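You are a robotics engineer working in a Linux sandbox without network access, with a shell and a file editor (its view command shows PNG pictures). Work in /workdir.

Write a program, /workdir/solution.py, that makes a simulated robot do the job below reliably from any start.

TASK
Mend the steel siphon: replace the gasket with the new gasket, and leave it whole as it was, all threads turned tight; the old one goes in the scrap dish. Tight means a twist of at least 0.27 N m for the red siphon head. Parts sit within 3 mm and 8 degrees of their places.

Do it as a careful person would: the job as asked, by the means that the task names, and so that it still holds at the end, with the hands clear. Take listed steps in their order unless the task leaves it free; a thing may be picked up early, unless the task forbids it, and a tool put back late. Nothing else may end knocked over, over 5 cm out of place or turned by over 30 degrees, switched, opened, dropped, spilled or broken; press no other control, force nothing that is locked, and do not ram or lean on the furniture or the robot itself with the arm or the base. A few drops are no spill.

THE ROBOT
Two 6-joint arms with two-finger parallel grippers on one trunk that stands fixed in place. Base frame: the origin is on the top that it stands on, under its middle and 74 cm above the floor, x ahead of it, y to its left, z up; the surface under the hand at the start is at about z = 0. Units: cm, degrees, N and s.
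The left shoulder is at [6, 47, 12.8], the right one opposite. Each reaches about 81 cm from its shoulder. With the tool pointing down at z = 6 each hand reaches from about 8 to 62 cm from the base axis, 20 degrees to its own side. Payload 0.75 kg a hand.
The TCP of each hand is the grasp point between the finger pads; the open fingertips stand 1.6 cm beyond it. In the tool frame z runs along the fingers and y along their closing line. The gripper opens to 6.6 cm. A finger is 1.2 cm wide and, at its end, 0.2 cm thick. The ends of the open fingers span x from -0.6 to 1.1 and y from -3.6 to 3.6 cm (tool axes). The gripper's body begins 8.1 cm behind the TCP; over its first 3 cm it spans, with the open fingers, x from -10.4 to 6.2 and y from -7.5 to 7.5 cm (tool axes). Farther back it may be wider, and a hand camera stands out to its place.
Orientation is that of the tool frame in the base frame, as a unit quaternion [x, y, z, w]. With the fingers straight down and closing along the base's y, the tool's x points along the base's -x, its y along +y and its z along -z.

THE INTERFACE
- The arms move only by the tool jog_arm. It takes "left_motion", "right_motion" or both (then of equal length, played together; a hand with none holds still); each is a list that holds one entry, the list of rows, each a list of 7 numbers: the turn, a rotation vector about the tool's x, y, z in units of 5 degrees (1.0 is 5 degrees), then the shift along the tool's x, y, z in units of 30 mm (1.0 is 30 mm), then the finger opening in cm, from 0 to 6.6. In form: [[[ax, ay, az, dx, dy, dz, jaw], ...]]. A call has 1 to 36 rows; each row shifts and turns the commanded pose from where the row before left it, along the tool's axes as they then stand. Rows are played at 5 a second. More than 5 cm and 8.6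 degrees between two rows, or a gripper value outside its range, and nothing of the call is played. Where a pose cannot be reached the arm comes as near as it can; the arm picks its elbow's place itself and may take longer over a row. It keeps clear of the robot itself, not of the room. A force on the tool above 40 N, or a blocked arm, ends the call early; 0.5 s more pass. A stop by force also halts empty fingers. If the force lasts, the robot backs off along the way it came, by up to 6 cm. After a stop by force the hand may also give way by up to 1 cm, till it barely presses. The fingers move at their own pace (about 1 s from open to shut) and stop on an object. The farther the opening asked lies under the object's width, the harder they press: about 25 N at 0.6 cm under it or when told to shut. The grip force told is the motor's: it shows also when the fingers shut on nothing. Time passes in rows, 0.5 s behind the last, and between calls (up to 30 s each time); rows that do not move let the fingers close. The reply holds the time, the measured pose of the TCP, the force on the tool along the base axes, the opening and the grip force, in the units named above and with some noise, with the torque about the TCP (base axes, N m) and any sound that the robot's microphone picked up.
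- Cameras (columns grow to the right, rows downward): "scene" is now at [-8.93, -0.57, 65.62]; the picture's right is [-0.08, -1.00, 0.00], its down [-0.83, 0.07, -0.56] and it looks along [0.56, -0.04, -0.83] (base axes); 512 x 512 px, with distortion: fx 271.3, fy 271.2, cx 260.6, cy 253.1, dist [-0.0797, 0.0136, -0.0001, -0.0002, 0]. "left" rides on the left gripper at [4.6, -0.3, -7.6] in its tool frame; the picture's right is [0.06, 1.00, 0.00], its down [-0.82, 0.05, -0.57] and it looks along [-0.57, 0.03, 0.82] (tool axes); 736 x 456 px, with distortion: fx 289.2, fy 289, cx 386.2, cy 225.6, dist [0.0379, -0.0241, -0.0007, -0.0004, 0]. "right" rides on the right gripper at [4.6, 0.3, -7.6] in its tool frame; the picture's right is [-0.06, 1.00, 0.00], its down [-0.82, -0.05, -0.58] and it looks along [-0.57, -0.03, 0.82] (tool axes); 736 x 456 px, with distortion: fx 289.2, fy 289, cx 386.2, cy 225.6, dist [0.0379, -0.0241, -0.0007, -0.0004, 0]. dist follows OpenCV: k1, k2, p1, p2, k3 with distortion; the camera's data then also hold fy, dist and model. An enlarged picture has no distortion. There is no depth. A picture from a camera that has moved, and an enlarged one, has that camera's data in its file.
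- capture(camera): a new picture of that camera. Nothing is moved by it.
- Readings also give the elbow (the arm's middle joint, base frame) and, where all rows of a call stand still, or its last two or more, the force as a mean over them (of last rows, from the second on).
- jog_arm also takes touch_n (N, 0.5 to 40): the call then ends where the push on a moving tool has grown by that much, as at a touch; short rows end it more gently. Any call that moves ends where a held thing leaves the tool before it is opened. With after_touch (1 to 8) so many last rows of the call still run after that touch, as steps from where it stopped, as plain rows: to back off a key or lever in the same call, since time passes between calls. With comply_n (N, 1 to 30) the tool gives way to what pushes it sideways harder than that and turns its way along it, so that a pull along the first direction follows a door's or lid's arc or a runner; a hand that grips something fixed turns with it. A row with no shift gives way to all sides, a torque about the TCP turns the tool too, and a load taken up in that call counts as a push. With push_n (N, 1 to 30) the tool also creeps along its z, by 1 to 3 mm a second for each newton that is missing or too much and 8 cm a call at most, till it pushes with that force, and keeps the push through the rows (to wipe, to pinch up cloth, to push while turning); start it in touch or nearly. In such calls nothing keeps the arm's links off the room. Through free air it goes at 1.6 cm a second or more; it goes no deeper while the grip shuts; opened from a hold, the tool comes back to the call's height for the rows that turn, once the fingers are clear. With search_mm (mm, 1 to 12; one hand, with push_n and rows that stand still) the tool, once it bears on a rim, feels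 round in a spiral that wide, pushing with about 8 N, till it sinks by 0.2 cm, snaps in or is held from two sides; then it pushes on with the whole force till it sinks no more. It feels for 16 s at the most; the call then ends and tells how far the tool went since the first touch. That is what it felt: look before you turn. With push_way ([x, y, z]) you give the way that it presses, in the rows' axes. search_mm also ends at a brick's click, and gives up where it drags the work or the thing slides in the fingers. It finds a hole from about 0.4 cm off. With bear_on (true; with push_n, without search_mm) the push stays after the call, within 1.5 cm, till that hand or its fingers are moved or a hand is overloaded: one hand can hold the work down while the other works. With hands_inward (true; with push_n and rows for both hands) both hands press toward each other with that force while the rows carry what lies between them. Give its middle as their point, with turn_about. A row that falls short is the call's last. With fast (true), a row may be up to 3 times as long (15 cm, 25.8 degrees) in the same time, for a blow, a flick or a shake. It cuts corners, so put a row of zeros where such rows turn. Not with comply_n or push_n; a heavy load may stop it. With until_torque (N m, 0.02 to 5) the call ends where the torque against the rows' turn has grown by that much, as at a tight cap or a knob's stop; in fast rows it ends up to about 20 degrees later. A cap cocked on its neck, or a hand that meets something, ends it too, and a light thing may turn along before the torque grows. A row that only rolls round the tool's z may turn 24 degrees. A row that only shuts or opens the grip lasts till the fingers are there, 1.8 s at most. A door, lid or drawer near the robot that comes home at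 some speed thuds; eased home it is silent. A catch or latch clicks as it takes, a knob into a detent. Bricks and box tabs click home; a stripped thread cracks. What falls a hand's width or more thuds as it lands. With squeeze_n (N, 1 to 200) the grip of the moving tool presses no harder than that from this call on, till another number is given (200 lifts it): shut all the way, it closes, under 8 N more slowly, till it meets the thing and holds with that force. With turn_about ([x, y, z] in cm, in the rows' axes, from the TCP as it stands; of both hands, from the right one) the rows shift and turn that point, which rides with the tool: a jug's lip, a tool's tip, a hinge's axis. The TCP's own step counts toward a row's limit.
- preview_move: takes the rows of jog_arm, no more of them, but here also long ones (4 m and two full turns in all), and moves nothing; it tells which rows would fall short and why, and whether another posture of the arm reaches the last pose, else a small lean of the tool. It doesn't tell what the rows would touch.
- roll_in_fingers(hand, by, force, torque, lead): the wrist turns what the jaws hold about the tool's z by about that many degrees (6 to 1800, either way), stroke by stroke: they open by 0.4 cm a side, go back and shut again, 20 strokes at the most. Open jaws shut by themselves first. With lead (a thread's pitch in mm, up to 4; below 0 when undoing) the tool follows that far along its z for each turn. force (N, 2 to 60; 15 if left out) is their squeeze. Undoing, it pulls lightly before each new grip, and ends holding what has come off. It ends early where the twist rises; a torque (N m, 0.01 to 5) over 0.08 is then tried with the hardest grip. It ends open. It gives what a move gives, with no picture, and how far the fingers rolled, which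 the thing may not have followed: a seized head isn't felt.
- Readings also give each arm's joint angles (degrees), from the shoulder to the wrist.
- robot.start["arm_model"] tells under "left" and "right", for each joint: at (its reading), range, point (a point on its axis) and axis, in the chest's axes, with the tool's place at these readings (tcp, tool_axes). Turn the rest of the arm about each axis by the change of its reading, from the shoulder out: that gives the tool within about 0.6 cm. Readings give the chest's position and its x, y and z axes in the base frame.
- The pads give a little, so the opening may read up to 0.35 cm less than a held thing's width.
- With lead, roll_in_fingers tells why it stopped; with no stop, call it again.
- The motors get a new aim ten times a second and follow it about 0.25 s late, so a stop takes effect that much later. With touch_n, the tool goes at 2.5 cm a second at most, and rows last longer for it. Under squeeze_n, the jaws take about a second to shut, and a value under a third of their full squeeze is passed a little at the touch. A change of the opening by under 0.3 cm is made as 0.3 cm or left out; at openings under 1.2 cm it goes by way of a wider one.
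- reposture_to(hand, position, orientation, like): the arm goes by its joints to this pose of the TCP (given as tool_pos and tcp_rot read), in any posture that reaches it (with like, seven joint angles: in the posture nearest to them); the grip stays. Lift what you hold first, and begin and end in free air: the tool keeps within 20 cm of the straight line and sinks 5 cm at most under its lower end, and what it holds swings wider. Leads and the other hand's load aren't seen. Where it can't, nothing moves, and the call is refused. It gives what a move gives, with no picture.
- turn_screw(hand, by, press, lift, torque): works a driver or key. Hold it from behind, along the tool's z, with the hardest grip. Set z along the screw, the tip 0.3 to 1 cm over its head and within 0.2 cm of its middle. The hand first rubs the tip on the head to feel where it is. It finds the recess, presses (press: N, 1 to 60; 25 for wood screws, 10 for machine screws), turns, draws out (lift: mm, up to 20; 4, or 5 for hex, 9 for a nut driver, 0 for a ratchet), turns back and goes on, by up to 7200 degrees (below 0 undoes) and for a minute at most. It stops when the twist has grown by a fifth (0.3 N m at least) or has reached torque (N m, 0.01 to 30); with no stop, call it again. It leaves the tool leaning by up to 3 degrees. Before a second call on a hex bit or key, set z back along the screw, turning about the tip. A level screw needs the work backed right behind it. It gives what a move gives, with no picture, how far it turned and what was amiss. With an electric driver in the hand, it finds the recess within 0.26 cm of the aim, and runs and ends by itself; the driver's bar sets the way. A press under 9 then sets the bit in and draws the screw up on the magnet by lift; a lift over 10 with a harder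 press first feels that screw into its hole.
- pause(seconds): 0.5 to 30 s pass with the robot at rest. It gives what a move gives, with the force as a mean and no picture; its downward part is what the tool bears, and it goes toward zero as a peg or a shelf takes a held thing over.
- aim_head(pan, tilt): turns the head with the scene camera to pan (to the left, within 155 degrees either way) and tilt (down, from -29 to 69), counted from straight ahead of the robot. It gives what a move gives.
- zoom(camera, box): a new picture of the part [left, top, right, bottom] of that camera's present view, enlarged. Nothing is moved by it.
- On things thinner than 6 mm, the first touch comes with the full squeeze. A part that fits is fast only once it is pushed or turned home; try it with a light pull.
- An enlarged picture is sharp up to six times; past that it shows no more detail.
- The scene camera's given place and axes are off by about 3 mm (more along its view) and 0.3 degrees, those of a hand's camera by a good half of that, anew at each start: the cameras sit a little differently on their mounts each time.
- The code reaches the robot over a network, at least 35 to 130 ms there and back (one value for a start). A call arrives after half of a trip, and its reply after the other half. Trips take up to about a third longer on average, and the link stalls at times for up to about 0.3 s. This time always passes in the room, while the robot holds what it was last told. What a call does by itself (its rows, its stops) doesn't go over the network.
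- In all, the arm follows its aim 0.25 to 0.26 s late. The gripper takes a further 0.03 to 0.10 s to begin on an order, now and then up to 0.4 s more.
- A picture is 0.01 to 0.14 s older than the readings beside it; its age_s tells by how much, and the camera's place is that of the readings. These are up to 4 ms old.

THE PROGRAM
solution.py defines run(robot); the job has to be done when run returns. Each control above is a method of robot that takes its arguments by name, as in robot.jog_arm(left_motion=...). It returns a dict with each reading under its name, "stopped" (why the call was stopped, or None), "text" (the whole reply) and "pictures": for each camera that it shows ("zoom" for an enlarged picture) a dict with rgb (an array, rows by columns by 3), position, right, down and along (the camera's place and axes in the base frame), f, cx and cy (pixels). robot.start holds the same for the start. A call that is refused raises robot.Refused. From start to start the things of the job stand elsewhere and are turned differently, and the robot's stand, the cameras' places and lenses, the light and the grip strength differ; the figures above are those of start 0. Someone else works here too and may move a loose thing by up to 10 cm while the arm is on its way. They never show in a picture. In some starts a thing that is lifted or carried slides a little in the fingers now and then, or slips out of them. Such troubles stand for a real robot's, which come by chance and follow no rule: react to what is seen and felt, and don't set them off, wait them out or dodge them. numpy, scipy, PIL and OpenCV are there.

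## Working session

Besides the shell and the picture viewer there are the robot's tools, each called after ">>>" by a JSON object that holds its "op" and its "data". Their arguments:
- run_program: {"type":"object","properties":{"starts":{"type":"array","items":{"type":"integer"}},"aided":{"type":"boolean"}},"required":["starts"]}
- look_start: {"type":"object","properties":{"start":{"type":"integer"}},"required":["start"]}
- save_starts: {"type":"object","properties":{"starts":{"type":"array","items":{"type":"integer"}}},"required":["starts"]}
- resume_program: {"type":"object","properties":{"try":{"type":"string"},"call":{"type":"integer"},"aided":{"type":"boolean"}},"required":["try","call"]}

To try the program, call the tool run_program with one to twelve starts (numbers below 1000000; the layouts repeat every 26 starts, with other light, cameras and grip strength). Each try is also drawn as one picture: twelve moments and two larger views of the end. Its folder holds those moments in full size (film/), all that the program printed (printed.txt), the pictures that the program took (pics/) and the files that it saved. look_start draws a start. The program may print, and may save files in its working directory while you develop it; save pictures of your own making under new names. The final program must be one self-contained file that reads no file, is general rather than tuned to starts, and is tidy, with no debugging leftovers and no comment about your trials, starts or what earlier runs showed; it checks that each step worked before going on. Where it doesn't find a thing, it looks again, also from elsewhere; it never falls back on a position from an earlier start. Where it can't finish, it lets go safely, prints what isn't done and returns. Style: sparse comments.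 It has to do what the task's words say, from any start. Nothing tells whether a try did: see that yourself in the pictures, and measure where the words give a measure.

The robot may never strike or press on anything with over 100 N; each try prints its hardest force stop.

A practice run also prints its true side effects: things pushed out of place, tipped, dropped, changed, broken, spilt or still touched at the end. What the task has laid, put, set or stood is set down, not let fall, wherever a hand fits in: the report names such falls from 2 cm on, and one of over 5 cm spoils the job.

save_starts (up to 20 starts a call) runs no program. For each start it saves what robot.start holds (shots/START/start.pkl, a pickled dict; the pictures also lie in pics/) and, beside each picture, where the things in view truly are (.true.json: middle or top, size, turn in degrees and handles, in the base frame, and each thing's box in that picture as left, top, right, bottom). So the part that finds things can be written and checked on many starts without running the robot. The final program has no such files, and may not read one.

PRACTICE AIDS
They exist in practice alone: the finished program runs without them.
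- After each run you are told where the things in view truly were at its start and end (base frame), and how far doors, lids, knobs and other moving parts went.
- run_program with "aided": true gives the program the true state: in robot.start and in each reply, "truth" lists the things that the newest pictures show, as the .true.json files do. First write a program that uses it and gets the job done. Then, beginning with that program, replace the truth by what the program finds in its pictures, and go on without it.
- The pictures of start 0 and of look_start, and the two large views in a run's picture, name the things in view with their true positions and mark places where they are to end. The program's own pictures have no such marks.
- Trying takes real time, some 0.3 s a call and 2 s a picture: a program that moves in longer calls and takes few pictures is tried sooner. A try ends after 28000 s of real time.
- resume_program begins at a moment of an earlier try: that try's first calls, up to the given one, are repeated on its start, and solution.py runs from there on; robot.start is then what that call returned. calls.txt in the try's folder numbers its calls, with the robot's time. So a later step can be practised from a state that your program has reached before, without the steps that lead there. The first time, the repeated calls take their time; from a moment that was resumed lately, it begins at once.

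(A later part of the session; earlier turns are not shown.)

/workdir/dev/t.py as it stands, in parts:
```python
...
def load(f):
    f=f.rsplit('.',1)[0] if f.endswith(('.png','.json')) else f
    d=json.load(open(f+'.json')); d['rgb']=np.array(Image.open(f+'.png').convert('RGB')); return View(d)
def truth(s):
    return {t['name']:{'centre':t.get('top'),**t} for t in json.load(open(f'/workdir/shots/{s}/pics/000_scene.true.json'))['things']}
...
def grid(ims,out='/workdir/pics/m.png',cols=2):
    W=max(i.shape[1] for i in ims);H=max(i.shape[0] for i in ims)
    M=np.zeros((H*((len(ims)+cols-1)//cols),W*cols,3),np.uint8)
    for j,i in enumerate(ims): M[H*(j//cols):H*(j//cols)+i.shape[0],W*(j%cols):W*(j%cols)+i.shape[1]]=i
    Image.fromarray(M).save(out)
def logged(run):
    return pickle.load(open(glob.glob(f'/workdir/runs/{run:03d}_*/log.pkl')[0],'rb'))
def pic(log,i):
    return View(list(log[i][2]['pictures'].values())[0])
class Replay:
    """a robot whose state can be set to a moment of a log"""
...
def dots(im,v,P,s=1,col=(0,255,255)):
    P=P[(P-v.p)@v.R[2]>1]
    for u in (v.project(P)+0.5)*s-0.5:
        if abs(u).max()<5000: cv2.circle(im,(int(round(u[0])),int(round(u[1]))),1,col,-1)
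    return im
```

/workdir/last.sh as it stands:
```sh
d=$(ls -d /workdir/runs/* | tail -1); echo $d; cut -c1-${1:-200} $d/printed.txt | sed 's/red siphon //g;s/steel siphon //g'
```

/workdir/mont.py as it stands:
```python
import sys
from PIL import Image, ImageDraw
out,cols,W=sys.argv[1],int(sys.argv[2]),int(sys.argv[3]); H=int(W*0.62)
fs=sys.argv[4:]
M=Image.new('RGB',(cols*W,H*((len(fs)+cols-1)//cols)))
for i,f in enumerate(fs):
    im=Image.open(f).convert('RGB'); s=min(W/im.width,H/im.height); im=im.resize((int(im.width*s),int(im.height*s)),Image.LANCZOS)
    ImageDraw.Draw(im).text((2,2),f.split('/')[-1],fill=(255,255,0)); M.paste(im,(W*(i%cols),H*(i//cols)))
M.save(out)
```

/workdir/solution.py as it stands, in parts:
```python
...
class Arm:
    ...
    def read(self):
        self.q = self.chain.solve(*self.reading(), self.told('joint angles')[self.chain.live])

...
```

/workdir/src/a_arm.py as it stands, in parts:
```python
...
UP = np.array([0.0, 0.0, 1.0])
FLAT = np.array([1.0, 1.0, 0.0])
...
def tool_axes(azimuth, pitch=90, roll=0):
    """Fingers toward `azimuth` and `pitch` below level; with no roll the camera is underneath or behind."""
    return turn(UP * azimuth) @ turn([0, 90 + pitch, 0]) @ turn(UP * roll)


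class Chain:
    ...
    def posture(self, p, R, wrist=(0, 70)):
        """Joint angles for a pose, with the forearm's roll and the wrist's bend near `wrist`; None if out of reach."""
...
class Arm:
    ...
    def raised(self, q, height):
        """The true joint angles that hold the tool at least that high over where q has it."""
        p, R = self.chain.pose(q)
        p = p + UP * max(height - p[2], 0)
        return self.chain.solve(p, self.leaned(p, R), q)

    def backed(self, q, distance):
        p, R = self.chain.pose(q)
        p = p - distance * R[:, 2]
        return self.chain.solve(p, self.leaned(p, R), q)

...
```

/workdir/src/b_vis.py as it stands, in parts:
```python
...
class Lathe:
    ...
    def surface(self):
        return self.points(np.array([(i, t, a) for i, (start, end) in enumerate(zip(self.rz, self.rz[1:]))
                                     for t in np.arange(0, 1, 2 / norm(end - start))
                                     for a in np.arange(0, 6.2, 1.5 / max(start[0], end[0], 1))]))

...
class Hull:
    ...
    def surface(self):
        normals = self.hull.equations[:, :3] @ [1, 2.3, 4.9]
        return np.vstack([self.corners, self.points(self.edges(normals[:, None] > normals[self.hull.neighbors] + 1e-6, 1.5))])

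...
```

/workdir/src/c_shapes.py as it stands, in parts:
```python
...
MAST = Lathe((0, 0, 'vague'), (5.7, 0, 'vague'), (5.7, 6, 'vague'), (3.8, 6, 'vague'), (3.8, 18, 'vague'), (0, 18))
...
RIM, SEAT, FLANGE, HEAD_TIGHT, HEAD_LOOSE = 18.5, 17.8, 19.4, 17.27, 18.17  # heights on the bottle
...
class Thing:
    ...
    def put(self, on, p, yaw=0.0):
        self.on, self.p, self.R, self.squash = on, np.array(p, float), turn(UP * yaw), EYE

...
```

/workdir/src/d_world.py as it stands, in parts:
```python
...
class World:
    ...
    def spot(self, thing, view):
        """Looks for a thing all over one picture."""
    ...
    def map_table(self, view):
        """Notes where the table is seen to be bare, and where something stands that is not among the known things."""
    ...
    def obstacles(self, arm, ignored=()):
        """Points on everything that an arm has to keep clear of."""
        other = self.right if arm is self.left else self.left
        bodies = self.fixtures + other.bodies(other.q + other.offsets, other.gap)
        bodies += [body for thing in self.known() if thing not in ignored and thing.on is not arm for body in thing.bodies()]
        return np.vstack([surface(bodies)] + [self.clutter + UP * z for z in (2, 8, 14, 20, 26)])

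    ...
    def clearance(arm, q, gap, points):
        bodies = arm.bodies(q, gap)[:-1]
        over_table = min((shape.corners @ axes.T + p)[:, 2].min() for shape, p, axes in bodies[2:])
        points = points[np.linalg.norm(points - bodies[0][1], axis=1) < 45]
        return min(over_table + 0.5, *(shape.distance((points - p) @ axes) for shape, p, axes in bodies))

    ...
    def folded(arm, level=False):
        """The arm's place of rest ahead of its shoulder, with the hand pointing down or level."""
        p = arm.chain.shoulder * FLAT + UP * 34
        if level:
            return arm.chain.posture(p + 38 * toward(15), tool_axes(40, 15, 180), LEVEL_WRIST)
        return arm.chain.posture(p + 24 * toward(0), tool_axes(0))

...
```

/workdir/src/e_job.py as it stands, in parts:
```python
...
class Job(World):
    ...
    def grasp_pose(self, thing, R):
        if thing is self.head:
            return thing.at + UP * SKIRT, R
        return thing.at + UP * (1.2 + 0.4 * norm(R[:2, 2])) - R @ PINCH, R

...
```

```bash
cd /workdir; ./last.sh 230 | head -90 | sed 's/  */ /g'; ls runs/027_start0 | head -80 | tr '\n' ' '
```

```text
/workdir/runs/027_start0
STEP finding the parts
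STEP taking the head off
15 gauge 0.8 bottle[-0.04 0.05 0. 0. 0. -0.11] left[ 0.32 0.27 -0.11 -0.55 -0.62 3.45] head[ 0. 0. -0.02 0. 0. -2.8 ]
23 gauge 0.94 bottle[ 0.15 -0.13 0. 0. 0. 0.01] left[-0.01 -0.08 -0.06 0.17 -0.13 0.02] head[0. 0. 0.04 0. 0. 0.38]
23 gauge 0.55 bottle[-0.15 0.07 0. 0. 0. 0.02] left[ 0.48 -0.26 -0.15 -0.71 0.23 -0.1 ] head[ 0. 0. 0.02 0. 0. -0.41]
29 shut head 5.15 err [0. 0.04 0.01] [-0.11 -0.01 0.02]
31 turn 126 undone 124 M [-0.1 -0.1 -0.14] err [-0.14 0.01 -1.09]
42 gauge 0.83 bottle[ 0.15 -0.13 0. 0. 0. -0.45] left[-0.03 0.12 0.1 0.39 0.02 0.15] head[ 0. 0. 0.15 0. 0. -12.2 ]
50 shut head 5.06 err [-0.03 -0.07 0.02] [-0.11 0.04 -0.04]
52 turn 193 undone 304 M [-0.14 -0.19 -0.14] err [-0.17 0.03 -0. ]
63 gauge 0.94 bottle[-0.03 -0.02 0. 0. 0. -0.01] left[-0. 0.07 0.05 0.06 0.01 0.03] head[ 0. 0. 0.1 0. 0. -0.19]
71 shut head 5.0 err [-0.01 -0.01 0.03] [-0.06 0.14 0. ]
73 turn 180 undone 484 M [ 0.28 0.09 -0.12] err [-0.29 0.02 0.14]
80 gauge 0.88 bottle[-0.01 -0.03 0. 0. 0. -0.03] left[-0.01 0.02 0.01 0.11 -0.05 0.02] head[ 0. 0. 0.06 0. 0. -0.63]
88 shut head 5.02 err [-0.05 -0.01 -0.07] [-0.09 0.06 0.02]
90 turn 181 undone 663 M [ 0.1 0.14 -0.18] err [-0.21 0.02 0.06]
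101 gauge 0.93 bottle[-0.01 -0.03 0. 0. 0. -0.03] left[-0.01 0.03 0.02 -0.01 0.01 -0. ] head[ 0. 0. 0.06 0. 0. -0.68]
109 shut head 5.02 err [-0.05 -0.01 0. ] [-0.06 -0. 0.01]
111 turn 181 undone 844 M [ 0. -0.14 -0.15] err [-0.15 0.09 0.07]
121 gauge 0.87 bottle[-0.03 -0.01 0. 0. 0. -0.03] left[-0.02 0.02 0.01 0.15 -0.02 0.03] head[ 0. 0. 0.04 0. 0. -0.78]
129 shut head 5.0 err [-0.09 -0. 0.05] [-0.19 0.02 0.03]
131 turn 181 undone 1023 M [ 0.06 -0.08 -0.16] err [-0.11 0.11 0.17]
140 gauge 0.94 bottle[ 0.01 -0. 0. 0. 0. -0.02] left[ 0. -0. -0. -0.06 -0.01 -0. ] head[ 0. 0. 0.04 0. 0. -0.29]
148 shut head 5.0 err [-0.09 0.01 0. ] [-0.09 0.09 0.03]
150 turn 51 undone 1075 M [-0.04 0.16 -0.18] err [-0.13 0.1 0.06]
158 gauge 0.93 bottle[ 0.07 -0.03 0. 0. 0. -0. ] left[-0.01 -0.05 -0.04 0.07 -0.15 0.02] head[ 0. 0. 0.06 0. 0. -0.03]
166 shut head 5.15 err [-0.17 -0.02 -0.03] [-0.19 -0.04 -0.02]
168 turn 46 undone 1120 M [-0.03 0.01 -0.33] err [-0.15 -0.13 -0.27]
173 plan left [31.48 58.49 2.63] [-24. -0. 132. 0. 48. 6.] tilt 0 0.1s
182 gauge 0.73 bottle[0. 0. 0. 0. 0. 0.] left[-0.22 -0.11 0.08 0.75 -0.16 1.12] head[ 0.01 -0.02 -0.26 0.87 -0.23 1.31]
STEP lifting the dip tube out
207 gauge 0.8 bottle[0.31 0.34 0. 0. 0. 0.06] right[ 0.12 -0.64 0.45 0.78 -0.8 0.26] dip[0. 0. 0.09 0. 0. 0. ]
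213 gauge 0.8 bottle[ 0. -0.03 0. 0. 0. 0.06] right[-0.01 0.07 0.04 0.1 0.01 -0.18] dip[-0. -0.01 0.01 0. 0. 0. ]
219 shut dip tube 3.44 err [-0.08 0.02 0.01] [-0.07 0.02 0.01]
223 gauge 0.77 bottle[-0.07 -0.11 0. 0. 0. 0.06] right[ 0.14 -0.08 0.05 -0.98 0.05 0.82] dip[-0. 0.02 -0.18 0. 0.6 0.14] old[-0.01 -0. 0.03 0. 0. 0. ]
STEP taking the old gasket out
226 plan left [26.33 4.58 20.33] [64. 23. 63. 0. 94. 4.] tilt 0 0.1s
234 gauge 0.79 bottle[-0.07 -0.02 0. 0. 0. 0.01] left[-0.09 0.32 0.23 -0.7 -0.15 -0.02] old[0.01 0. 0.03 0. 0. 0. ]
240 gauge 0.65 bottle[-0.05 -0. 0. 0. 0. -0.01] left[-0.01 -0.01 -0.01 0.03 -0.06 -0. ] old[ 0. -0. -0. 0. 0. 0.]
246 shut old gasket 3.17 err [-0.1 0.01 0.04] [-0.1 -0.08 0.04]
288 plan left [14.91 -4.83 2.54] [ 80. 41. 67. -0. 72. -25.] tilt 0 0.1s
288 plan right [14.91 -4.85 2.69] [ 79. 11. 123. -7. 16. 10.] tilt 30 0.7s
297 gauge 0.73 bottle[ 0.09 -0.03 0. 0. 0. -0.01] left[ 0.13 0. 0.03 0.42 0.19 -0.92] old[-0.09 0.02 0.39 -0.62 5.04 0. ]
STEP fitting the new gasket
312 plan left [18.35 18.55 2.5 ] [ 67. 5. 126. -0. 49. -39.] tilt 0 0.5s
321 gauge 0.85 bottle[-0.12 -0.22 0. 0. 0. 0.01] new[-0.13 -0.15 0. 0. 0. -4.42] left[ 0.02 -0.38 -0.04 -0.74 0.57 0.19]
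327 gauge 0.86 bottle[-0.03 -0.09 0. 0. 0. -0.01] new[-0.06 -0.03 0. 0. 0. -1.01] left[-0.02 -0.02 0.02 0.06 0.05 0.12]
333 shut new gasket 3.15 err [ 0.07 -0.02 0.1 ] [0.02 0.03 0.13]
334 plan left [26.18 4.29 22.13] [65. 24. 58. -0. 98. 20.] tilt 0 0.1s
343 gauge 0.88 bottle[0.03 0.39 0. 0. 0. 0.04] left[ 0.33 -0.27 -0.34 -0.37 -0.29 -0.41] new[-0.12 0.02 0.21 -0.77 0.13 0. ]
350 gauge 0.83 bottle[ 0. -0.06 0. 0. 0. 0.1 ] left[-0.09 0.15 0.2 0.39 -0.08 0.48] new[ 0.08 -0.01 -0.1 0.58 2.47 0. ]
361 plan left [26.17 4.55 20.5 ] [65. 23. 63. 0. 95. 5.] tilt 0 0.1s
365 gauge 0.84 bottle[-0.11 0.07 0. 0. 0. 0.01] left[-0. 0.08 0.05 0.02 -0.08 -0.03] new[-0.02 0. 0.29 -0.42 0.34 0. ]
379 gauge 0.86 bottle[ 0.02 -0.03 0. 0. 0. 0.12] left[-0. 0.16 0.13 0.01 -0.03 0.03] new[-0.03 0.01 0.01 -0.07 -0.87 0. ]
STEP putting the dip tube back
390 gauge 0.75 bottle[ 0.19 0.14 0. 0. 0. -0. ] right[ 0.03 0.02 0.06 0.08 -0.02 -0.11] dip[-0.07 -0. 0.02 0. 0.99 0.02] new[-0.01 0.01 0.01 0. 0. 0. ]
397 gauge 0.65 bottle[0.04 0.02 0. 0. 0. 0.03] right[ 0.02 0. 0.02 0.07 0.05 -0.07] dip[ 0.04 -0. -0.05 0. 0.16 -0. ] new[-0.01 0.01 -0. 0. 0. 0. ]
412 gauge 0.83 bottle[-0.02 0.05 0. 0. 0. 0.1 ] right[-0.1 -0.03 0.08 1.07 -0.12 -0.91] dip[0.02 0.01 0.14 0. 0. 0. ]
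STEP putting the head on
416 plan left [30.9 58.64 2.8 ] [-25. -1. 133. 0. 48. 7.] tilt 0 0.0s
425 gauge 0.97 bottle[0. 0. 0. 0. 0. 0.] head[-0.21 -0.42 0. 0. 0. -4.94] left[-0.02 -0.09 -0.17 0.58 0.82 0.06]
431 gauge 0.96 bottle[0. 0. 0. 0. 0. 0.] head[ 0.02 -0.01 0. 0. 0. 0.1 ] left[-0. 0.02 0.02 0.02 0.08 0. ]
437 shut head 5.15 err [-0.06 -0.03 0.01] [-0.1 0.05 0.02]
442 plan left [26.06 5.08 27.42] [ 64. 26. 44. -0. 110. 49.] tilt 0 0.1s
452 gauge 0.74 bottle[-0.05 -0.13 0. 0. 0. 0.68] left[-0.48 0.08 0.27 -0.1 -1.25 0.02] right[-0.04 -0.06 0.09 -0.26 -0.14 0.94] head[-0.1 0.02 -0.02 -0.3 1.51 -1.22] dip[-0.02 0.08 -0.08 0. 0. 0. ]
460 gauge 0.78 bottle[ 0.04 -0.08 0. 0. 0. 0.3 ] left[ 0.03 -0.01 0.09 -0.09 -0.18 0.12] right[-0.05 -0.02 0.01 -0.07 0.03 0.02] head[-0.01 -0. -0. 0.06 -0.12 -0.05] dip[ 0. 0.02 -0.03 0. 0. 0. ]
468 gauge 0.87 bottle[0.04 0.01 0. 0. 0. 0.21] left[ 0.16 -0.1 0.06 -0.43 -0.17 0.55] right[-0.06 0. 0.02 0.05 -0.02 -0.04] head[ 0.01 0.01 0. -0.13 0.14 1.59] dip[-0.02 0. -0.05 0. 0. 0. ]
475 turn -150 undone 1000 M [-0.53 -0.07 0.15] err [ 0.19 0.05 -0.09]
STEP tightening the head
491 gauge FAIL 0.51 bottle[-0.11 -0.02 0. 0. 0. 0.11] left[-0.05 -0.06 -0. 0.16 0.5 -0.15] head[ 0. 0. -0.01 0. 0. 3.56]
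Traceback (most recent call last):
 File "solution.py", line 1531, in run
 _run(d)
 ~~~~^^^
 File "solution.py", line 1428, in run
 step()
 ~~~~^^
 File "solution.py", line 1260, in tighten
 stroke = self.seize_head(-1, CONE)
 File "solution.py", line 1170, in seize_head
 self.gauge(views[-1:], {head: ON_THREAD}, 4 if extra else 1.5)
 ~~~~~~~~~~^^^^^^^^^^^^^^^^^^^^^^^^^^^^^^^^^^^^^^^^^^^^^^^^^^^^
 File "solution.py", line 1448, in _g
 _gauge(self, views, sought, *a, **k)
 ~~~~~~^^^^^^^^^^^^^^^^^^^^^^^^^^^^^^
calls.txt film film.png g0015.jpg g0023.jpg g0042.jpg g0063.jpg g0080.jpg g0101.jpg g0121.jpg g0140.jpg g0158.jpg g0182.jpg g0207.jpg g0213.jpg g0223.jpg g0234.jpg g0240.jpg g0297.jpg g0321.jpg g0327.jpg g0343.jpg g0350.jpg g0365.jpg g0379.jpg g0390.jpg g0397.jpg g0412.jpg g0425.jpg g0431.jpg g0452.jpg g0460.jpg g0468.jpg g0491FAIL.jpg log.pkl pics printed.txt solution.py 
```

View /workdir/runs/027_start0/g0491FAIL.jpg

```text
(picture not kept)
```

View /workdir/runs/027_start0/film.png

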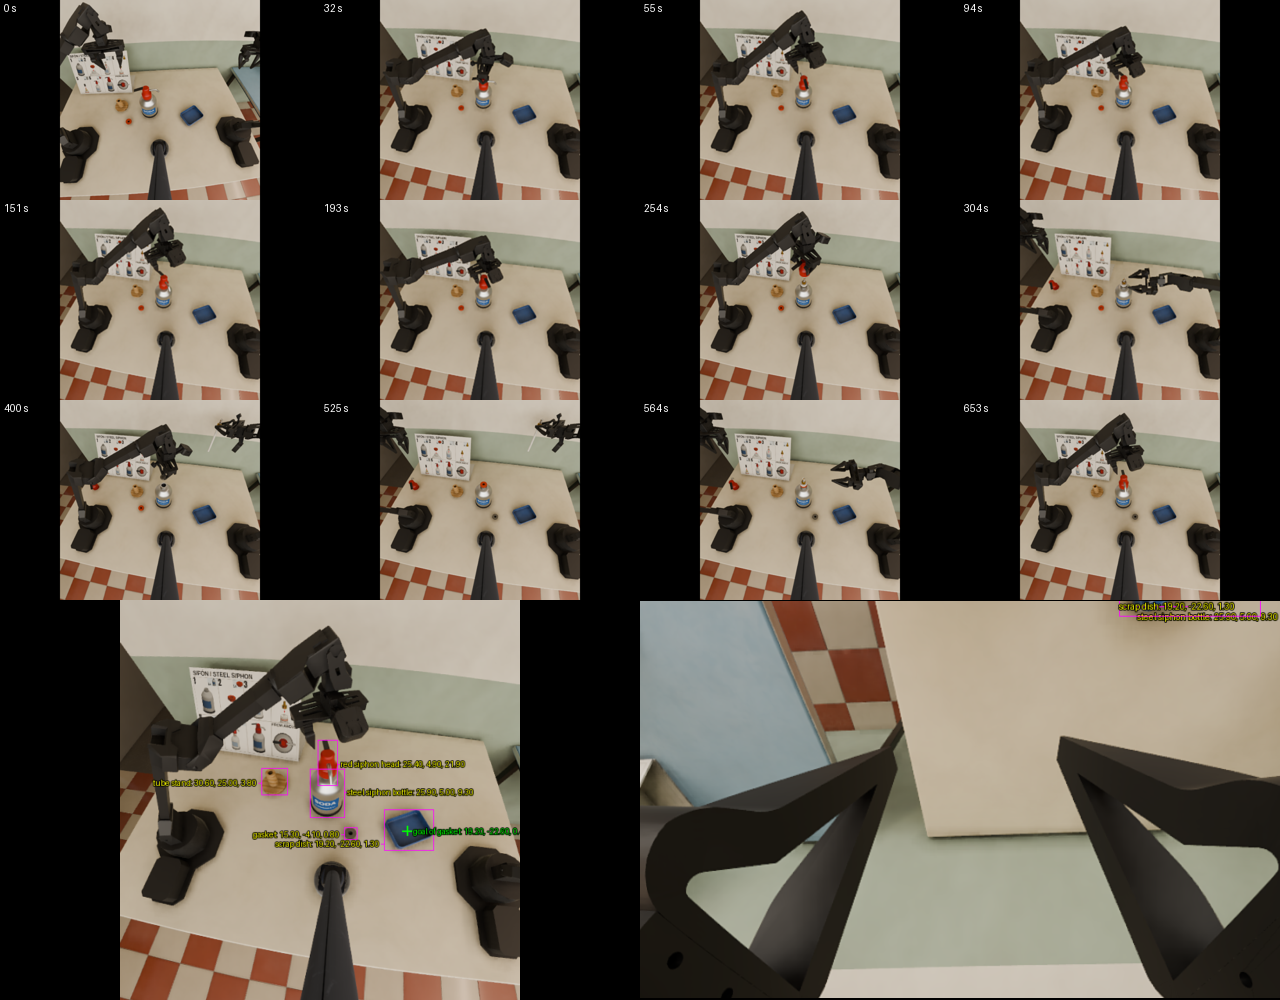

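```bash
cd /workdir/runs/027_start0; python3 ../../mont.py ../../pics/m.png 1 1400 g0023.jpg g0182.jpg g0223.jpg
```

```text
(no output)
```

View /workdir/pics/m.png

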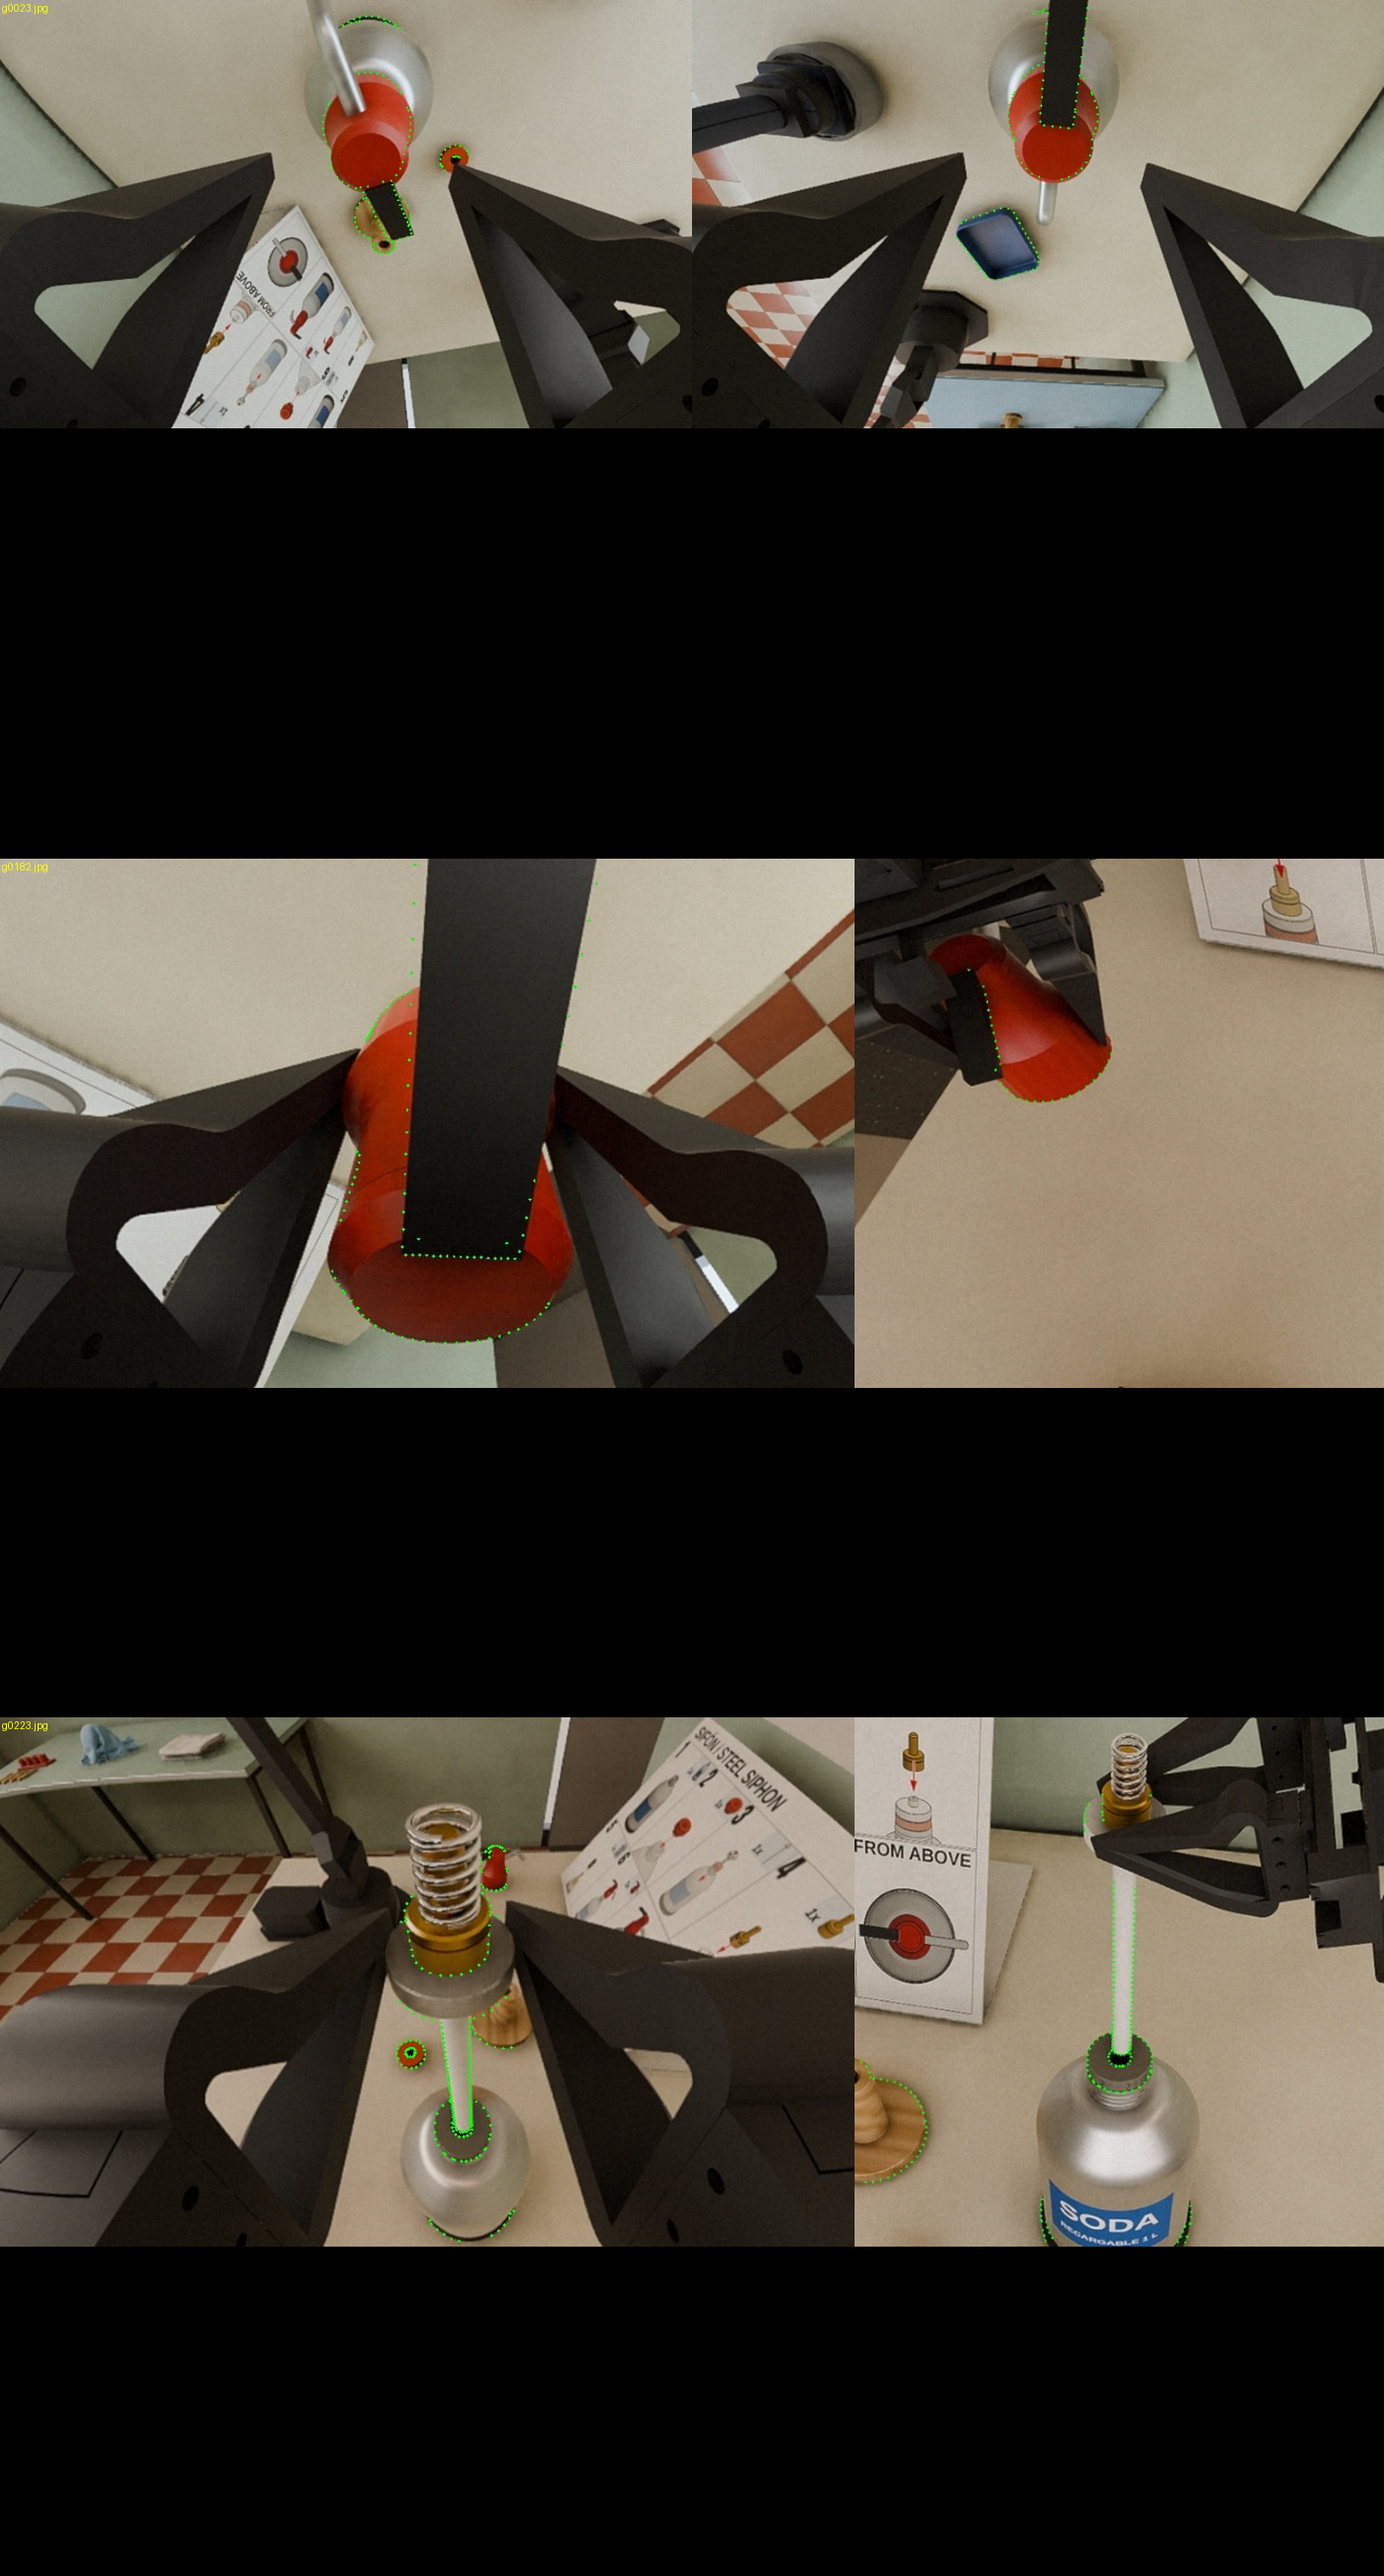

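```bash
cd /workdir; cat mont.py; ls -l --time-style=full-iso runs/027_start0/solution.py runs/027_start0/g0015.jpg runs/027_start0/log.pkl runs/027_start0/film.png; du -sh runs/027_start0 runs; df -h /workdir | tail -1; nproc; python3 - <<'E'
exec(open('/workdir/dev/t.py').read())
st,log=logged(27)
for i in list(range(27,36))+list(range(163,171))+list(range(470,480)):
    n,kw,r=log[i]
    if 'left_finger_gap' in r: print(i,n,r['left_finger_gap'],r['left_gripper_force'],r['left_ft_force'],r['left_moment'],r['left_tool_pos'],r['left_joint angles'][-1])
E
```

```text
import sys
from PIL import Image, ImageDraw
out,cols,W=sys.argv[1],int(sys.argv[2]),int(sys.argv[3]); H=int(W*0.62)
fs=sys.argv[4:]
M=Image.new('RGB',(cols*W,H*((len(fs)+cols-1)//cols)))
for i,f in enumerate(fs):
    im=Image.open(f).convert('RGB'); s=min(W/im.width,H/im.height); im=im.resize((int(im.width*s),int(im.height*s)),Image.LANCZOS)
    ImageDraw.Draw(im).text((2,2),f.split('/')[-1],fill=(255,255,0)); M.paste(im,(W*(i%cols),H*(i//cols)))
M.save(out)
-rw-r--r-- 1 agent agent   917388 1970-01-01 00:00:00.000000000 +0000 runs/027_start0/film.png
-rw-r--r-- 1 agent agent    88077 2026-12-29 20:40:08.715151698 +0000 runs/027_start0/g0015.jpg
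-rw-r--r-- 1 agent agent 64385041 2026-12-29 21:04:10.422139867 +0000 runs/027_start0/log.pkl
-rw-r--r-- 1 agent agent    69861 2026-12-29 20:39:47.498498513 +0000 runs/027_start0/solution.py
98M	runs/027_start0
619M	runs
/dev/vda        252G  2.2G   79G   3% /
2
27 jog_arm 6.61 0.0 [-2.0, 3.9, -3.2] [0.04, 0.08, 0.07] [25.92, 5.3, 22.11] -29.3
28 jog_arm 5.15 25.4 [-6.5, 11.4, -5.7] [-0.18, -0.03, -0.07] [25.81, 5.25, 22.12] -29.3
29 jog_arm 5.18 24.8 [0.4, -4.7, 19.2] [0.07, 0.11, -0.07] [25.74, 5.18, 21.75] -29.3
30 jog_arm 5.08 23.1 [0.9, -2.3, 13.8] [-0.1, -0.1, -0.14] [25.79, 5.28, 21.02] 96.5
31 jog_arm 5.08 23.5 [-2.2, 4.8, -9.4] [0.1, 0.13, -0.1] [25.98, 5.37, 21.07] 96.5
32 jog_arm 6.57 0.0 [1.2, -1.8, -2.5] [0.05, -0.07, -0.04] [26.09, 5.22, 21.8] 96.6
33 jog_arm 6.57 0.1 [-6.6, 11.6, -8.6] [-0.08, 0.03, -0.02] [26.14, 5.34, 28.47] 96.9
34 jog_arm 6.57 0.0 [-3.2, 8.4, -7.7] [-0.15, 0.02, -0.08] [26.24, 5.29, 30.19] 96.9
35 jog_arm 6.57 0.1 [-5.8, 11.7, -8.8] [-0.06, -0.04, 0.1] [26.22, 5.21, 30.69] -83.0
163 jog_arm 6.61 0.0 [3.5, -7.1, 1.7] [0.08, -0.04, 0.03] [26.15, 5.17, 21.01] -32.3
164 jog_arm 6.61 0.0 [-5.5, 10.0, -4.5] [-0.08, -0.07, 0.07] [26.04, 5.13, 21.02] -32.3
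165 jog_arm 5.15 24.8 [-3.6, 6.1, 0.1] [-0.08, -0.11, 0.07] [26.02, 5.11, 21.03] -32.3
166 jog_arm 5.15 24.5 [-3.5, 4.8, 13.4] [-0.06, -0.15, 0.09] [26.01, 5.1, 21.01] -32.4
167 jog_arm 5.13 24.4 [-0.4, -0.6, 12.3] [-0.03, 0.01, -0.33] [26.07, 5.02, 20.78] 12.6
168 jog_arm 5.13 25.0 [-2.3, 5.9, -0.8] [-0.14, -0.02, -0.05] [26.08, 5.05, 20.78] 13.4
169 jog_arm 5.13 24.1 [-5.8, 10.9, -6.3] [-0.06, -0.13, 0.09] [26.08, 5.11, 22.16] 13.4
170 jog_arm 5.13 24.8 [-6.0, 11.2, -7.4] [-0.04, -0.09, 0.04] [26.12, 5.09, 23.38] 13.4
470 jog_arm 5.15 25.1 [-4.6, 9.3, -6.7] [-0.06, -0.04, -0.1] [25.84, 5.43, 23.85] 45.4
471 jog_arm 5.15 25.2 [1.0, -3.9, 2.1] [0.05, 0.09, 0.05] [25.88, 5.34, 23.67] 45.4
472 jog_arm 5.15 24.9 [5.7, -13.5, 3.0] [0.29, 0.12, -0.11] [25.89, 5.33, 21.23] 45.3
473 jog_arm 5.15 24.7 [3.8, -9.1, 11.5] [0.07, 0.0, -0.1] [25.88, 5.31, 21.22] 45.3
474 jog_arm 5.15 24.3 [0.5, -1.8, 2.8] [-0.53, -0.07, 0.15] [26.1, 5.37, 21.07] -104.2
475 jog_arm 5.15 24.8 [0.4, -4.5, -5.3] [-0.43, -0.19, 0.15] [26.09, 5.38, 21.07] -104.5
476 jog_arm 6.61 0.2 [1.7, -3.6, -1.6] [-0.09, -0.03, 0.06] [26.0, 5.58, 21.08] -104.9
477 jog_arm 6.61 0.0 [-5.6, 11.2, -7.3] [-0.1, 0.05, 0.06] [25.85, 5.52, 27.7] -104.8
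478 jog_arm 6.61 0.0 [-5.7, 11.4, -7.5] [-0.12, 0.05, 0.03] [25.83, 5.54, 27.73] -104.8
479 jog_arm 6.61 0.0 [-4.8, 9.7, -6.5] [-0.1, 0.02, 0.01] [25.85, 5.51, 27.77] -104.9
```

```bash
cd /workdir; cat > mont.py <<'E'
import sys
from PIL import Image, ImageDraw
out,cols,W=sys.argv[1],int(sys.argv[2]),int(sys.argv[3])
ims=[]
for f in sys.argv[4:]:
    im=Image.open(f).convert('RGB'); s=min(W/im.width,0.75*W/im.height); im=im.resize((int(im.width*s),int(im.height*s)),Image.LANCZOS)
    ImageDraw.Draw(im).text((2,2),f.split('/')[-1],fill=(255,255,0)); ims.append(im)
rows=[ims[i:i+cols] for i in range(0,len(ims),cols)]
M=Image.new('RGB',(cols*W,sum(max(i.height for i in r) for r in rows))); y=0
for r in rows:
    for j,im in enumerate(r): M.paste(im,(W*j,y))
    y+=max(i.height for i in r)
M.save(out)
E
python3 - <<'E'
exec(open('/workdir/dev/t.py').read())
import os
st,log=logged(27)
fs=sorted(glob.glob('/workdir/runs/027_start0/g0*.jpg')); t0=os.path.getmtime('/workdir/runs/027_start0/solution.py'); c0=0; n0=0
for f in fs:
    n=int(os.path.basename(f)[1:5]); t=os.path.getmtime(f)
    c=[r['clock'] for _,_,r in log[:n] if 'clock' in r][-1]
    print(n,'real',round(t-t0),'sim',round(c-c0),'calls',n-n0,'pics',sum(k in('capture','zoom') for k,_,_ in log[n0:n]),'jogpics',sum(bool(r.get('pictures')) and k=='jog_arm' for k,_,r in log[n0:n]),end=' | '); t0,c0,n0=t,c,n
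E
```

```text
15 real 21 sim 17 calls 15 pics 6 jogpics 0 | 23 real 11 sim 12 calls 8 pics 1 jogpics 0 | 42 real 54 sim 30 calls 19 pics 2 jogpics 0 | 63 real 62 sim 34 calls 21 pics 2 jogpics 0 | 80 real 58 sim 30 calls 17 pics 2 jogpics 0 | 101 real 60 sim 33 calls 21 pics 2 jogpics 0 | 121 real 60 sim 31 calls 20 pics 2 jogpics 0 | 140 real 61 sim 30 calls 19 pics 2 jogpics 0 | 158 real 38 sim 19 calls 18 pics 2 jogpics 0 | 182 real 57 sim 32 calls 24 pics 4 jogpics 0 | 207 real 36 sim 34 calls 25 pics 3 jogpics 0 | 213 real 6 sim 6 calls 6 pics 1 jogpics 0 | 223 real 31 sim 13 calls 10 pics 2 jogpics 0 | 234 real 47 sim 16 calls 11 pics 2 jogpics 0 | 240 real 15 sim 5 calls 6 pics 1 jogpics 0 | 297 real 263 sim 76 calls 57 pics 3 jogpics 0 | 321 real 117 sim 38 calls 24 pics 2 jogpics 0 | 327 real 16 sim 5 calls 6 pics 1 jogpics 0 | 343 real 65 sim 20 calls 16 pics 2 jogpics 0 | 350 real 24 sim 6 calls 7 pics 2 jogpics 0 | 365 real 54 sim 16 calls 15 pics 1 jogpics 0 | 379 real 44 sim 13 calls 14 pics 2 jogpics 0 | 390 real 49 sim 16 calls 11 pics 3 jogpics 0 | 397 real 18 sim 6 calls 7 pics 2 jogpics 0 | 412 real 69 sim 19 calls 15 pics 1 jogpics 0 | 425 real 16 sim 16 calls 13 pics 2 jogpics 0 | 431 real 5 sim 5 calls 6 pics 1 jogpics 0 | 452 real 25 sim 25 calls 21 pics 4 jogpics 0 | 460 real 9 sim 6 calls 8 pics 3 jogpics 0 | 468 real 13 sim 7 calls 8 pics 3 jogpics 0 | 491 real 61 sim 36 calls 23 pics 1 jogpics 0 | 
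```

```bash
cd /workdir; cat > /tmp/t2.py <<'E'
exec(open('/workdir/dev/t.py').read())
class Rb: pass
for s in map(int,sys.argv[1:]):
    T=truth(s); r=Rb(); r.start=pickle.load(open(f'/workdir/shots/{s}/start.pkl','rb')); w=Job(r); v=w.scene; L,R=w.arms
    w.head.put(w.bottle,UP*HEAD_TIGHT)
    for th in (w.bottle,w.head,w.dish,w.stand,w.new):
        if not w.spot(th,v): th.put(None,np.array(T['new gasket']['centre'])*FLAT)
    w.map_table(v)
    for a in w.arms: a.q=a.aim=w.folded(a)
    w.head.p=None
    pts=w.obstacles(L,[w.new]); res=[]
    for tilt in (0,15,-15,30,-30,45,-45):
        best=(-9,)
        for az in range(0,360,15):
            q=L.chain.posture(*w.grasp_pose(w.new,tool_axes(az,90-tilt)))
            if q is None or q[4]<15 or abs(q[5])>135: continue
            above=L.backed(q,6); way=[q,L.backed(q,3)]+[L.raised(above,z) for z in np.linspace(0,31,8)]
            cs=[w.clearance(L,x,6.6,pts) for x in way]
            best=max(best,(round(min(cs),1),round(cs[0],1),az))
        res.append((tilt,*map(float,best)))
    print(s,w.new.p.round(),w.bottle.p.round(),res)
print(L.chain.hand,L.chain.upper,L.chain.fore,L.chain.limits.tolist())
E
python3 /tmp/t2.py 6 $(seq 0 5) $(seq 7 25) | cut -c1-230
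```

```text
6 [11.  2.  0.] [21.  0.  0.] [(0, -0.5, -0.4, 30.0), (15, -0.7, -0.6, 345.0), (-15, -1.2, -0.8, 225.0), (30, -0.7, -0.7, 285.0), (-30, -1.2, -1.1, 300.0), (45, -1.3, -1.3, 255.0), (-45, -1.3, -1.3, 75.0)]
0 [18. 19.  0.] [26.  5.  0.] [(0, 3.0, 3.0, 165.0), (15, 4.0, 4.0, 345.0), (-15, 4.8, 4.8, 150.0), (30, 5.6, 5.6, 315.0), (-30, 5.4, 5.4, 165.0), (45, -9.0), (-45, 2.2, 2.2, 195.0)]
1 [ 6. 18.  0.] [25.  5.  0.] [(0, 5.6, 5.6, 30.0), (15, 6.3, 6.3, 300.0), (-15, 6.9, 6.9, 45.0), (30, 6.3, 6.4, 255.0), (-30, 6.0, 6.0, 150.0), (45, -9.0), (-45, 2.2, 2.2, 180.0)]
2 [18. 27.  0.] [30. 10.  0.] [(0, 6.4, 6.6, 210.0), (15, 6.1, 6.1, 30.0), (-15, 6.1, 6.1, 210.0), (30, 4.4, 4.4, 225.0), (-30, 5.9, 5.9, 210.0), (45, -9.0), (-45, 2.2, 2.2, 255.0)]
3 [ 5. 21.  0.] [21. 10.  0.] [(0, 6.8, 6.8, 165.0), (15, 5.2, 5.2, 285.0), (-15, 7.0, 7.0, 165.0), (30, 6.4, 6.4, 345.0), (-30, 6.5, 6.5, 165.0), (45, -9.0), (-45, 2.2, 2.2, 210.0)]
4 [30. 18.  0.] [21. 10.  0.] [(0, 1.3, 1.3, 15.0), (15, 1.8, 1.8, 270.0), (-15, 2.1, 2.1, 90.0), (30, 0.7, 0.7, 285.0), (-30, 1.5, 1.5, 330.0), (45, -1.1, 0.2, 270.0), (-45, 2.2, 2.2, 330.0)]
5 [ 9. 19.  0.] [20. 10.  0.] [(0, 2.9, 2.9, 180.0), (15, 2.8, 2.8, 270.0), (-15, 4.8, 4.8, 135.0), (30, 5.4, 5.4, 330.0), (-30, 5.9, 5.9, 150.0), (45, -9.0), (-45, 2.2, 2.2, 195.0)]
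7 [21. 21.  0.] [25. 10.  0.] [(0, 1.4, 1.4, 75.0), (15, 1.5, 1.5, 240.0), (-15, 2.5, 2.5, 150.0), (30, 3.0, 3.0, 330.0), (-30, 3.1, 3.1, 150.0), (45, -9.0), (-45, 2.2, 2.2, 165.0)]
8 [24. 36.  0.] [25.  5.  0.] [(0, 5.7, 5.7, 315.0), (15, 4.4, 4.5, 300.0), (-15, 4.2, 4.2, 75.0), (30, 3.5, 3.5, 255.0), (-30, 3.8, 3.8, 60.0), (45, -9.0), (-45, 2.2, 2.2, 225.0)]
9 [14. 20.  0.] [30. 10.  0.] [(0, 7.1, 7.1, 165.0), (15, 6.0, 6.0, 15.0), (-15, 6.5, 6.5, 165.0), (30, 6.4, 6.4, 345.0), (-30, 6.1, 6.1, 180.0), (45, -9.0), (-45, 2.2, 2.2, 270.0)]
10 [10. 25.  0.] [30. 10.  0.] [(0, 7.3, 7.3, 285.0), (15, 5.5, 5.6, 195.0), (-15, 7.7, 7.7, 285.0), (30, 5.0, 5.0, 195.0), (-30, 5.9, 5.9, 195.0), (45, -9.0), (-45, 2.2, 2.2, 345.0)]
11 [14. 23.  0.] [31. 10.  0.] [(0, 7.0, 7.0, 180.0), (15, 6.8, 6.8, 15.0), (-15, 7.2, 7.2, 195.0), (30, 5.8, 6.4, 15.0), (-30, 5.7, 5.7, 180.0), (45, -9.0), (-45, 2.2, 2.2, 270.0)]
12 [19. 16.  0.] [20.  5.  0.] [(0, 0.0, 0.0, 60.0), (15, 0.8, 0.8, 240.0), (-15, 1.6, 1.6, 60.0), (30, 2.3, 2.3, 315.0), (-30, 2.3, 2.3, 135.0), (45, 1.6, 1.6, 330.0), (-45, 2.1, 2.1, 135.0)]
13 [20. 22.  0.] [31. 10.  0.] [(0, 4.0, 4.0, 165.0), (15, 4.5, 4.5, 0.0), (-15, 5.5, 5.5, 150.0), (30, 5.9, 6.4, 315.0), (-30, 5.8, 5.8, 180.0), (45, -9.0), (-45, 2.2, 2.2, 210.0)]
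14 [15. 25.  0.] [20.  5.  0.] [(0, 5.2, 5.2, 0.0), (15, 5.4, 5.5, 0.0), (-15, 5.0, 5.0, 195.0), (30, 4.9, 4.9, 15.0), (-30, 4.9, 4.9, 195.0), (45, -9.0), (-45, 2.2, 2.2, 210.0)]
15 [ 6. 31.  0.] [26. 10.  0.] [(0, 3.7, 3.7, 270.0), (15, 0.8, 0.8, 15.0), (-15, 4.3, 4.3, 270.0), (30, 0.0, 0.1, 210.0), (-30, 4.0, 4.0, 270.0), (45, -9.0), (-45, 2.2, 2.2, 285.0)]
16 [11. 17.  0.] [26. 10.  0.] [(0, 5.4, 5.4, 150.0), (15, 4.5, 4.5, 285.0), (-15, 5.9, 5.9, 150.0), (30, 6.2, 6.2, 330.0), (-30, 6.2, 6.2, 150.0), (45, -9.0), (-45, 2.2, 2.2, 180.0)]
17 [17. 20.  0.] [21. 10.  0.] [(0, -0.3, -0.3, 330.0), (15, 0.9, 0.9, 330.0), (-15, 2.1, 2.1, 150.0), (30, 3.0, 3.0, 315.0), (-30, 2.9, 3.1, 135.0), (45, -9.0), (-45, 2.2, 2.2, 150.0)]
18 [ 7. 27.  0.] [20.  0.  0.] [(0, 7.0, 7.0, 270.0), (15, 3.8, 3.8, 180.0), (-15, 6.9, 6.9, 270.0), (30, 2.7, 2.7, 195.0), (-30, 4.2, 5.4, 300.0), (45, -9.0), (-45, 2.2, 2.2, 225.0)]
19 [22. 18.  0.] [31.  5.  0.] [(0, 3.9, 3.9, 165.0), (15, 4.1, 4.1, 255.0), (-15, 5.0, 5.0, 165.0), (30, 6.2, 6.2, 315.0), (-30, 6.1, 6.1, 150.0), (45, 3.9, 3.9, 345.0), (-45, 2.2, 2.2, 195.0)]
20 [ 7. 23.  0.] [21. 11.  0.] [(0, 6.1, 6.1, 165.0), (15, 5.7, 5.7, 270.0), (-15, 6.6, 6.6, 180.0), (30, 6.1, 6.1, 0.0), (-30, 6.2, 6.2, 195.0), (45, -9.0), (-45, 2.2, 2.2, 225.0)]
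21 [21. 39.  0.] [26.  5.  0.] [(0, 4.3, 4.3, 330.0), (15, 1.3, 1.3, 225.0), (-15, 4.5, 4.5, 345.0), (30, 0.6, 0.6, 270.0), (-30, 3.3, 3.9, 345.0), (45, -9.0), (-45, 2.0, 2.2, 15.0)]
22 [25. 16.  0.] [26.  5.  0.] [(0, 0.6, 0.6, 60.0), (15, 1.3, 1.3, 315.0), (-15, 2.2, 2.2, 90.0), (30, 1.6, 1.6, 330.0), (-30, 1.8, 1.8, 150.0), (45, 2.0, 2.0, 330.0), (-45, 2.0, 2.0, 150.0)]
23 [-0. 28.  0.] [20.  9.  0.] [(0, 7.3, 7.3, 255.0), (15, 4.4, 4.4, 165.0), (-15, 7.4, 7.4, 240.0), (30, 3.3, 3.3, 330.0), (-30, 6.1, 6.1, 240.0), (45, -9.0), (-45, 2.2, 2.2, 345.0)]
24 [15. 28.  0.] [21. 10.  0.] [(0, 4.6, 4.6, 30.0), (15, 4.6, 4.6, 15.0), (-15, 4.6, 4.6, 195.0), (30, 4.2, 4.2, 15.0), (-30, 4.5, 4.5, 210.0), (45, -9.0), (-45, 2.2, 2.2, 225.0)]
25 [ 8. 17.  0.] [21. 10.  0.] [(0, 3.5, 3.5, 150.0), (15, 3.5, 3.5, 285.0), (-15, 4.9, 4.9, 150.0), (30, 5.4, 5.4, 330.0), (-30, 6.0, 6.0, 135.0), (45, -9.0), (-45, 2.2, 2.2, 180.0)]
19.97292917926661 30.584638300951017 30.000483329439874 [[-175.0, 175.0], [-104.0, 70.0], [2.0, 178.0], [-175.0, 175.0], [-105.0, 126.0], [-175.0, 175.0]]
```

```bash
cd /workdir; cat > /tmp/t3.py <<'E'
exec(open('/workdir/dev/t.py').read())
class Rb: pass
s=6
T=truth(s); r=Rb(); r.start=pickle.load(open(f'/workdir/shots/{s}/start.pkl','rb')); w=Job(r); v=w.scene; L,R=w.arms
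w.head.put(w.bottle,UP*HEAD_TIGHT)
for th in (w.bottle,w.head,w.dish,w.stand,w.new): w.spot(th,v)
w.map_table(v)
im=dots(cv2.resize(v.rgb,None,fx=2,fy=2),v,w.clutter,2); im=dots(im,v,MAST.surface(),2,(255,0,255))[380:900,250:850]
st,log=logged(27)
rb=Replay(27); w2=Job(rb)
ims=[im]
for i in (22,206):
    v=pic(log,i); 
    ims.append(cv2.resize(v.rgb[:230,:300] if i==22 else v.rgb[:230,100:400],(600,460)))
grid(ims,cols=3)
E
python3 /tmp/t3.py
```

```text
(no output)
```

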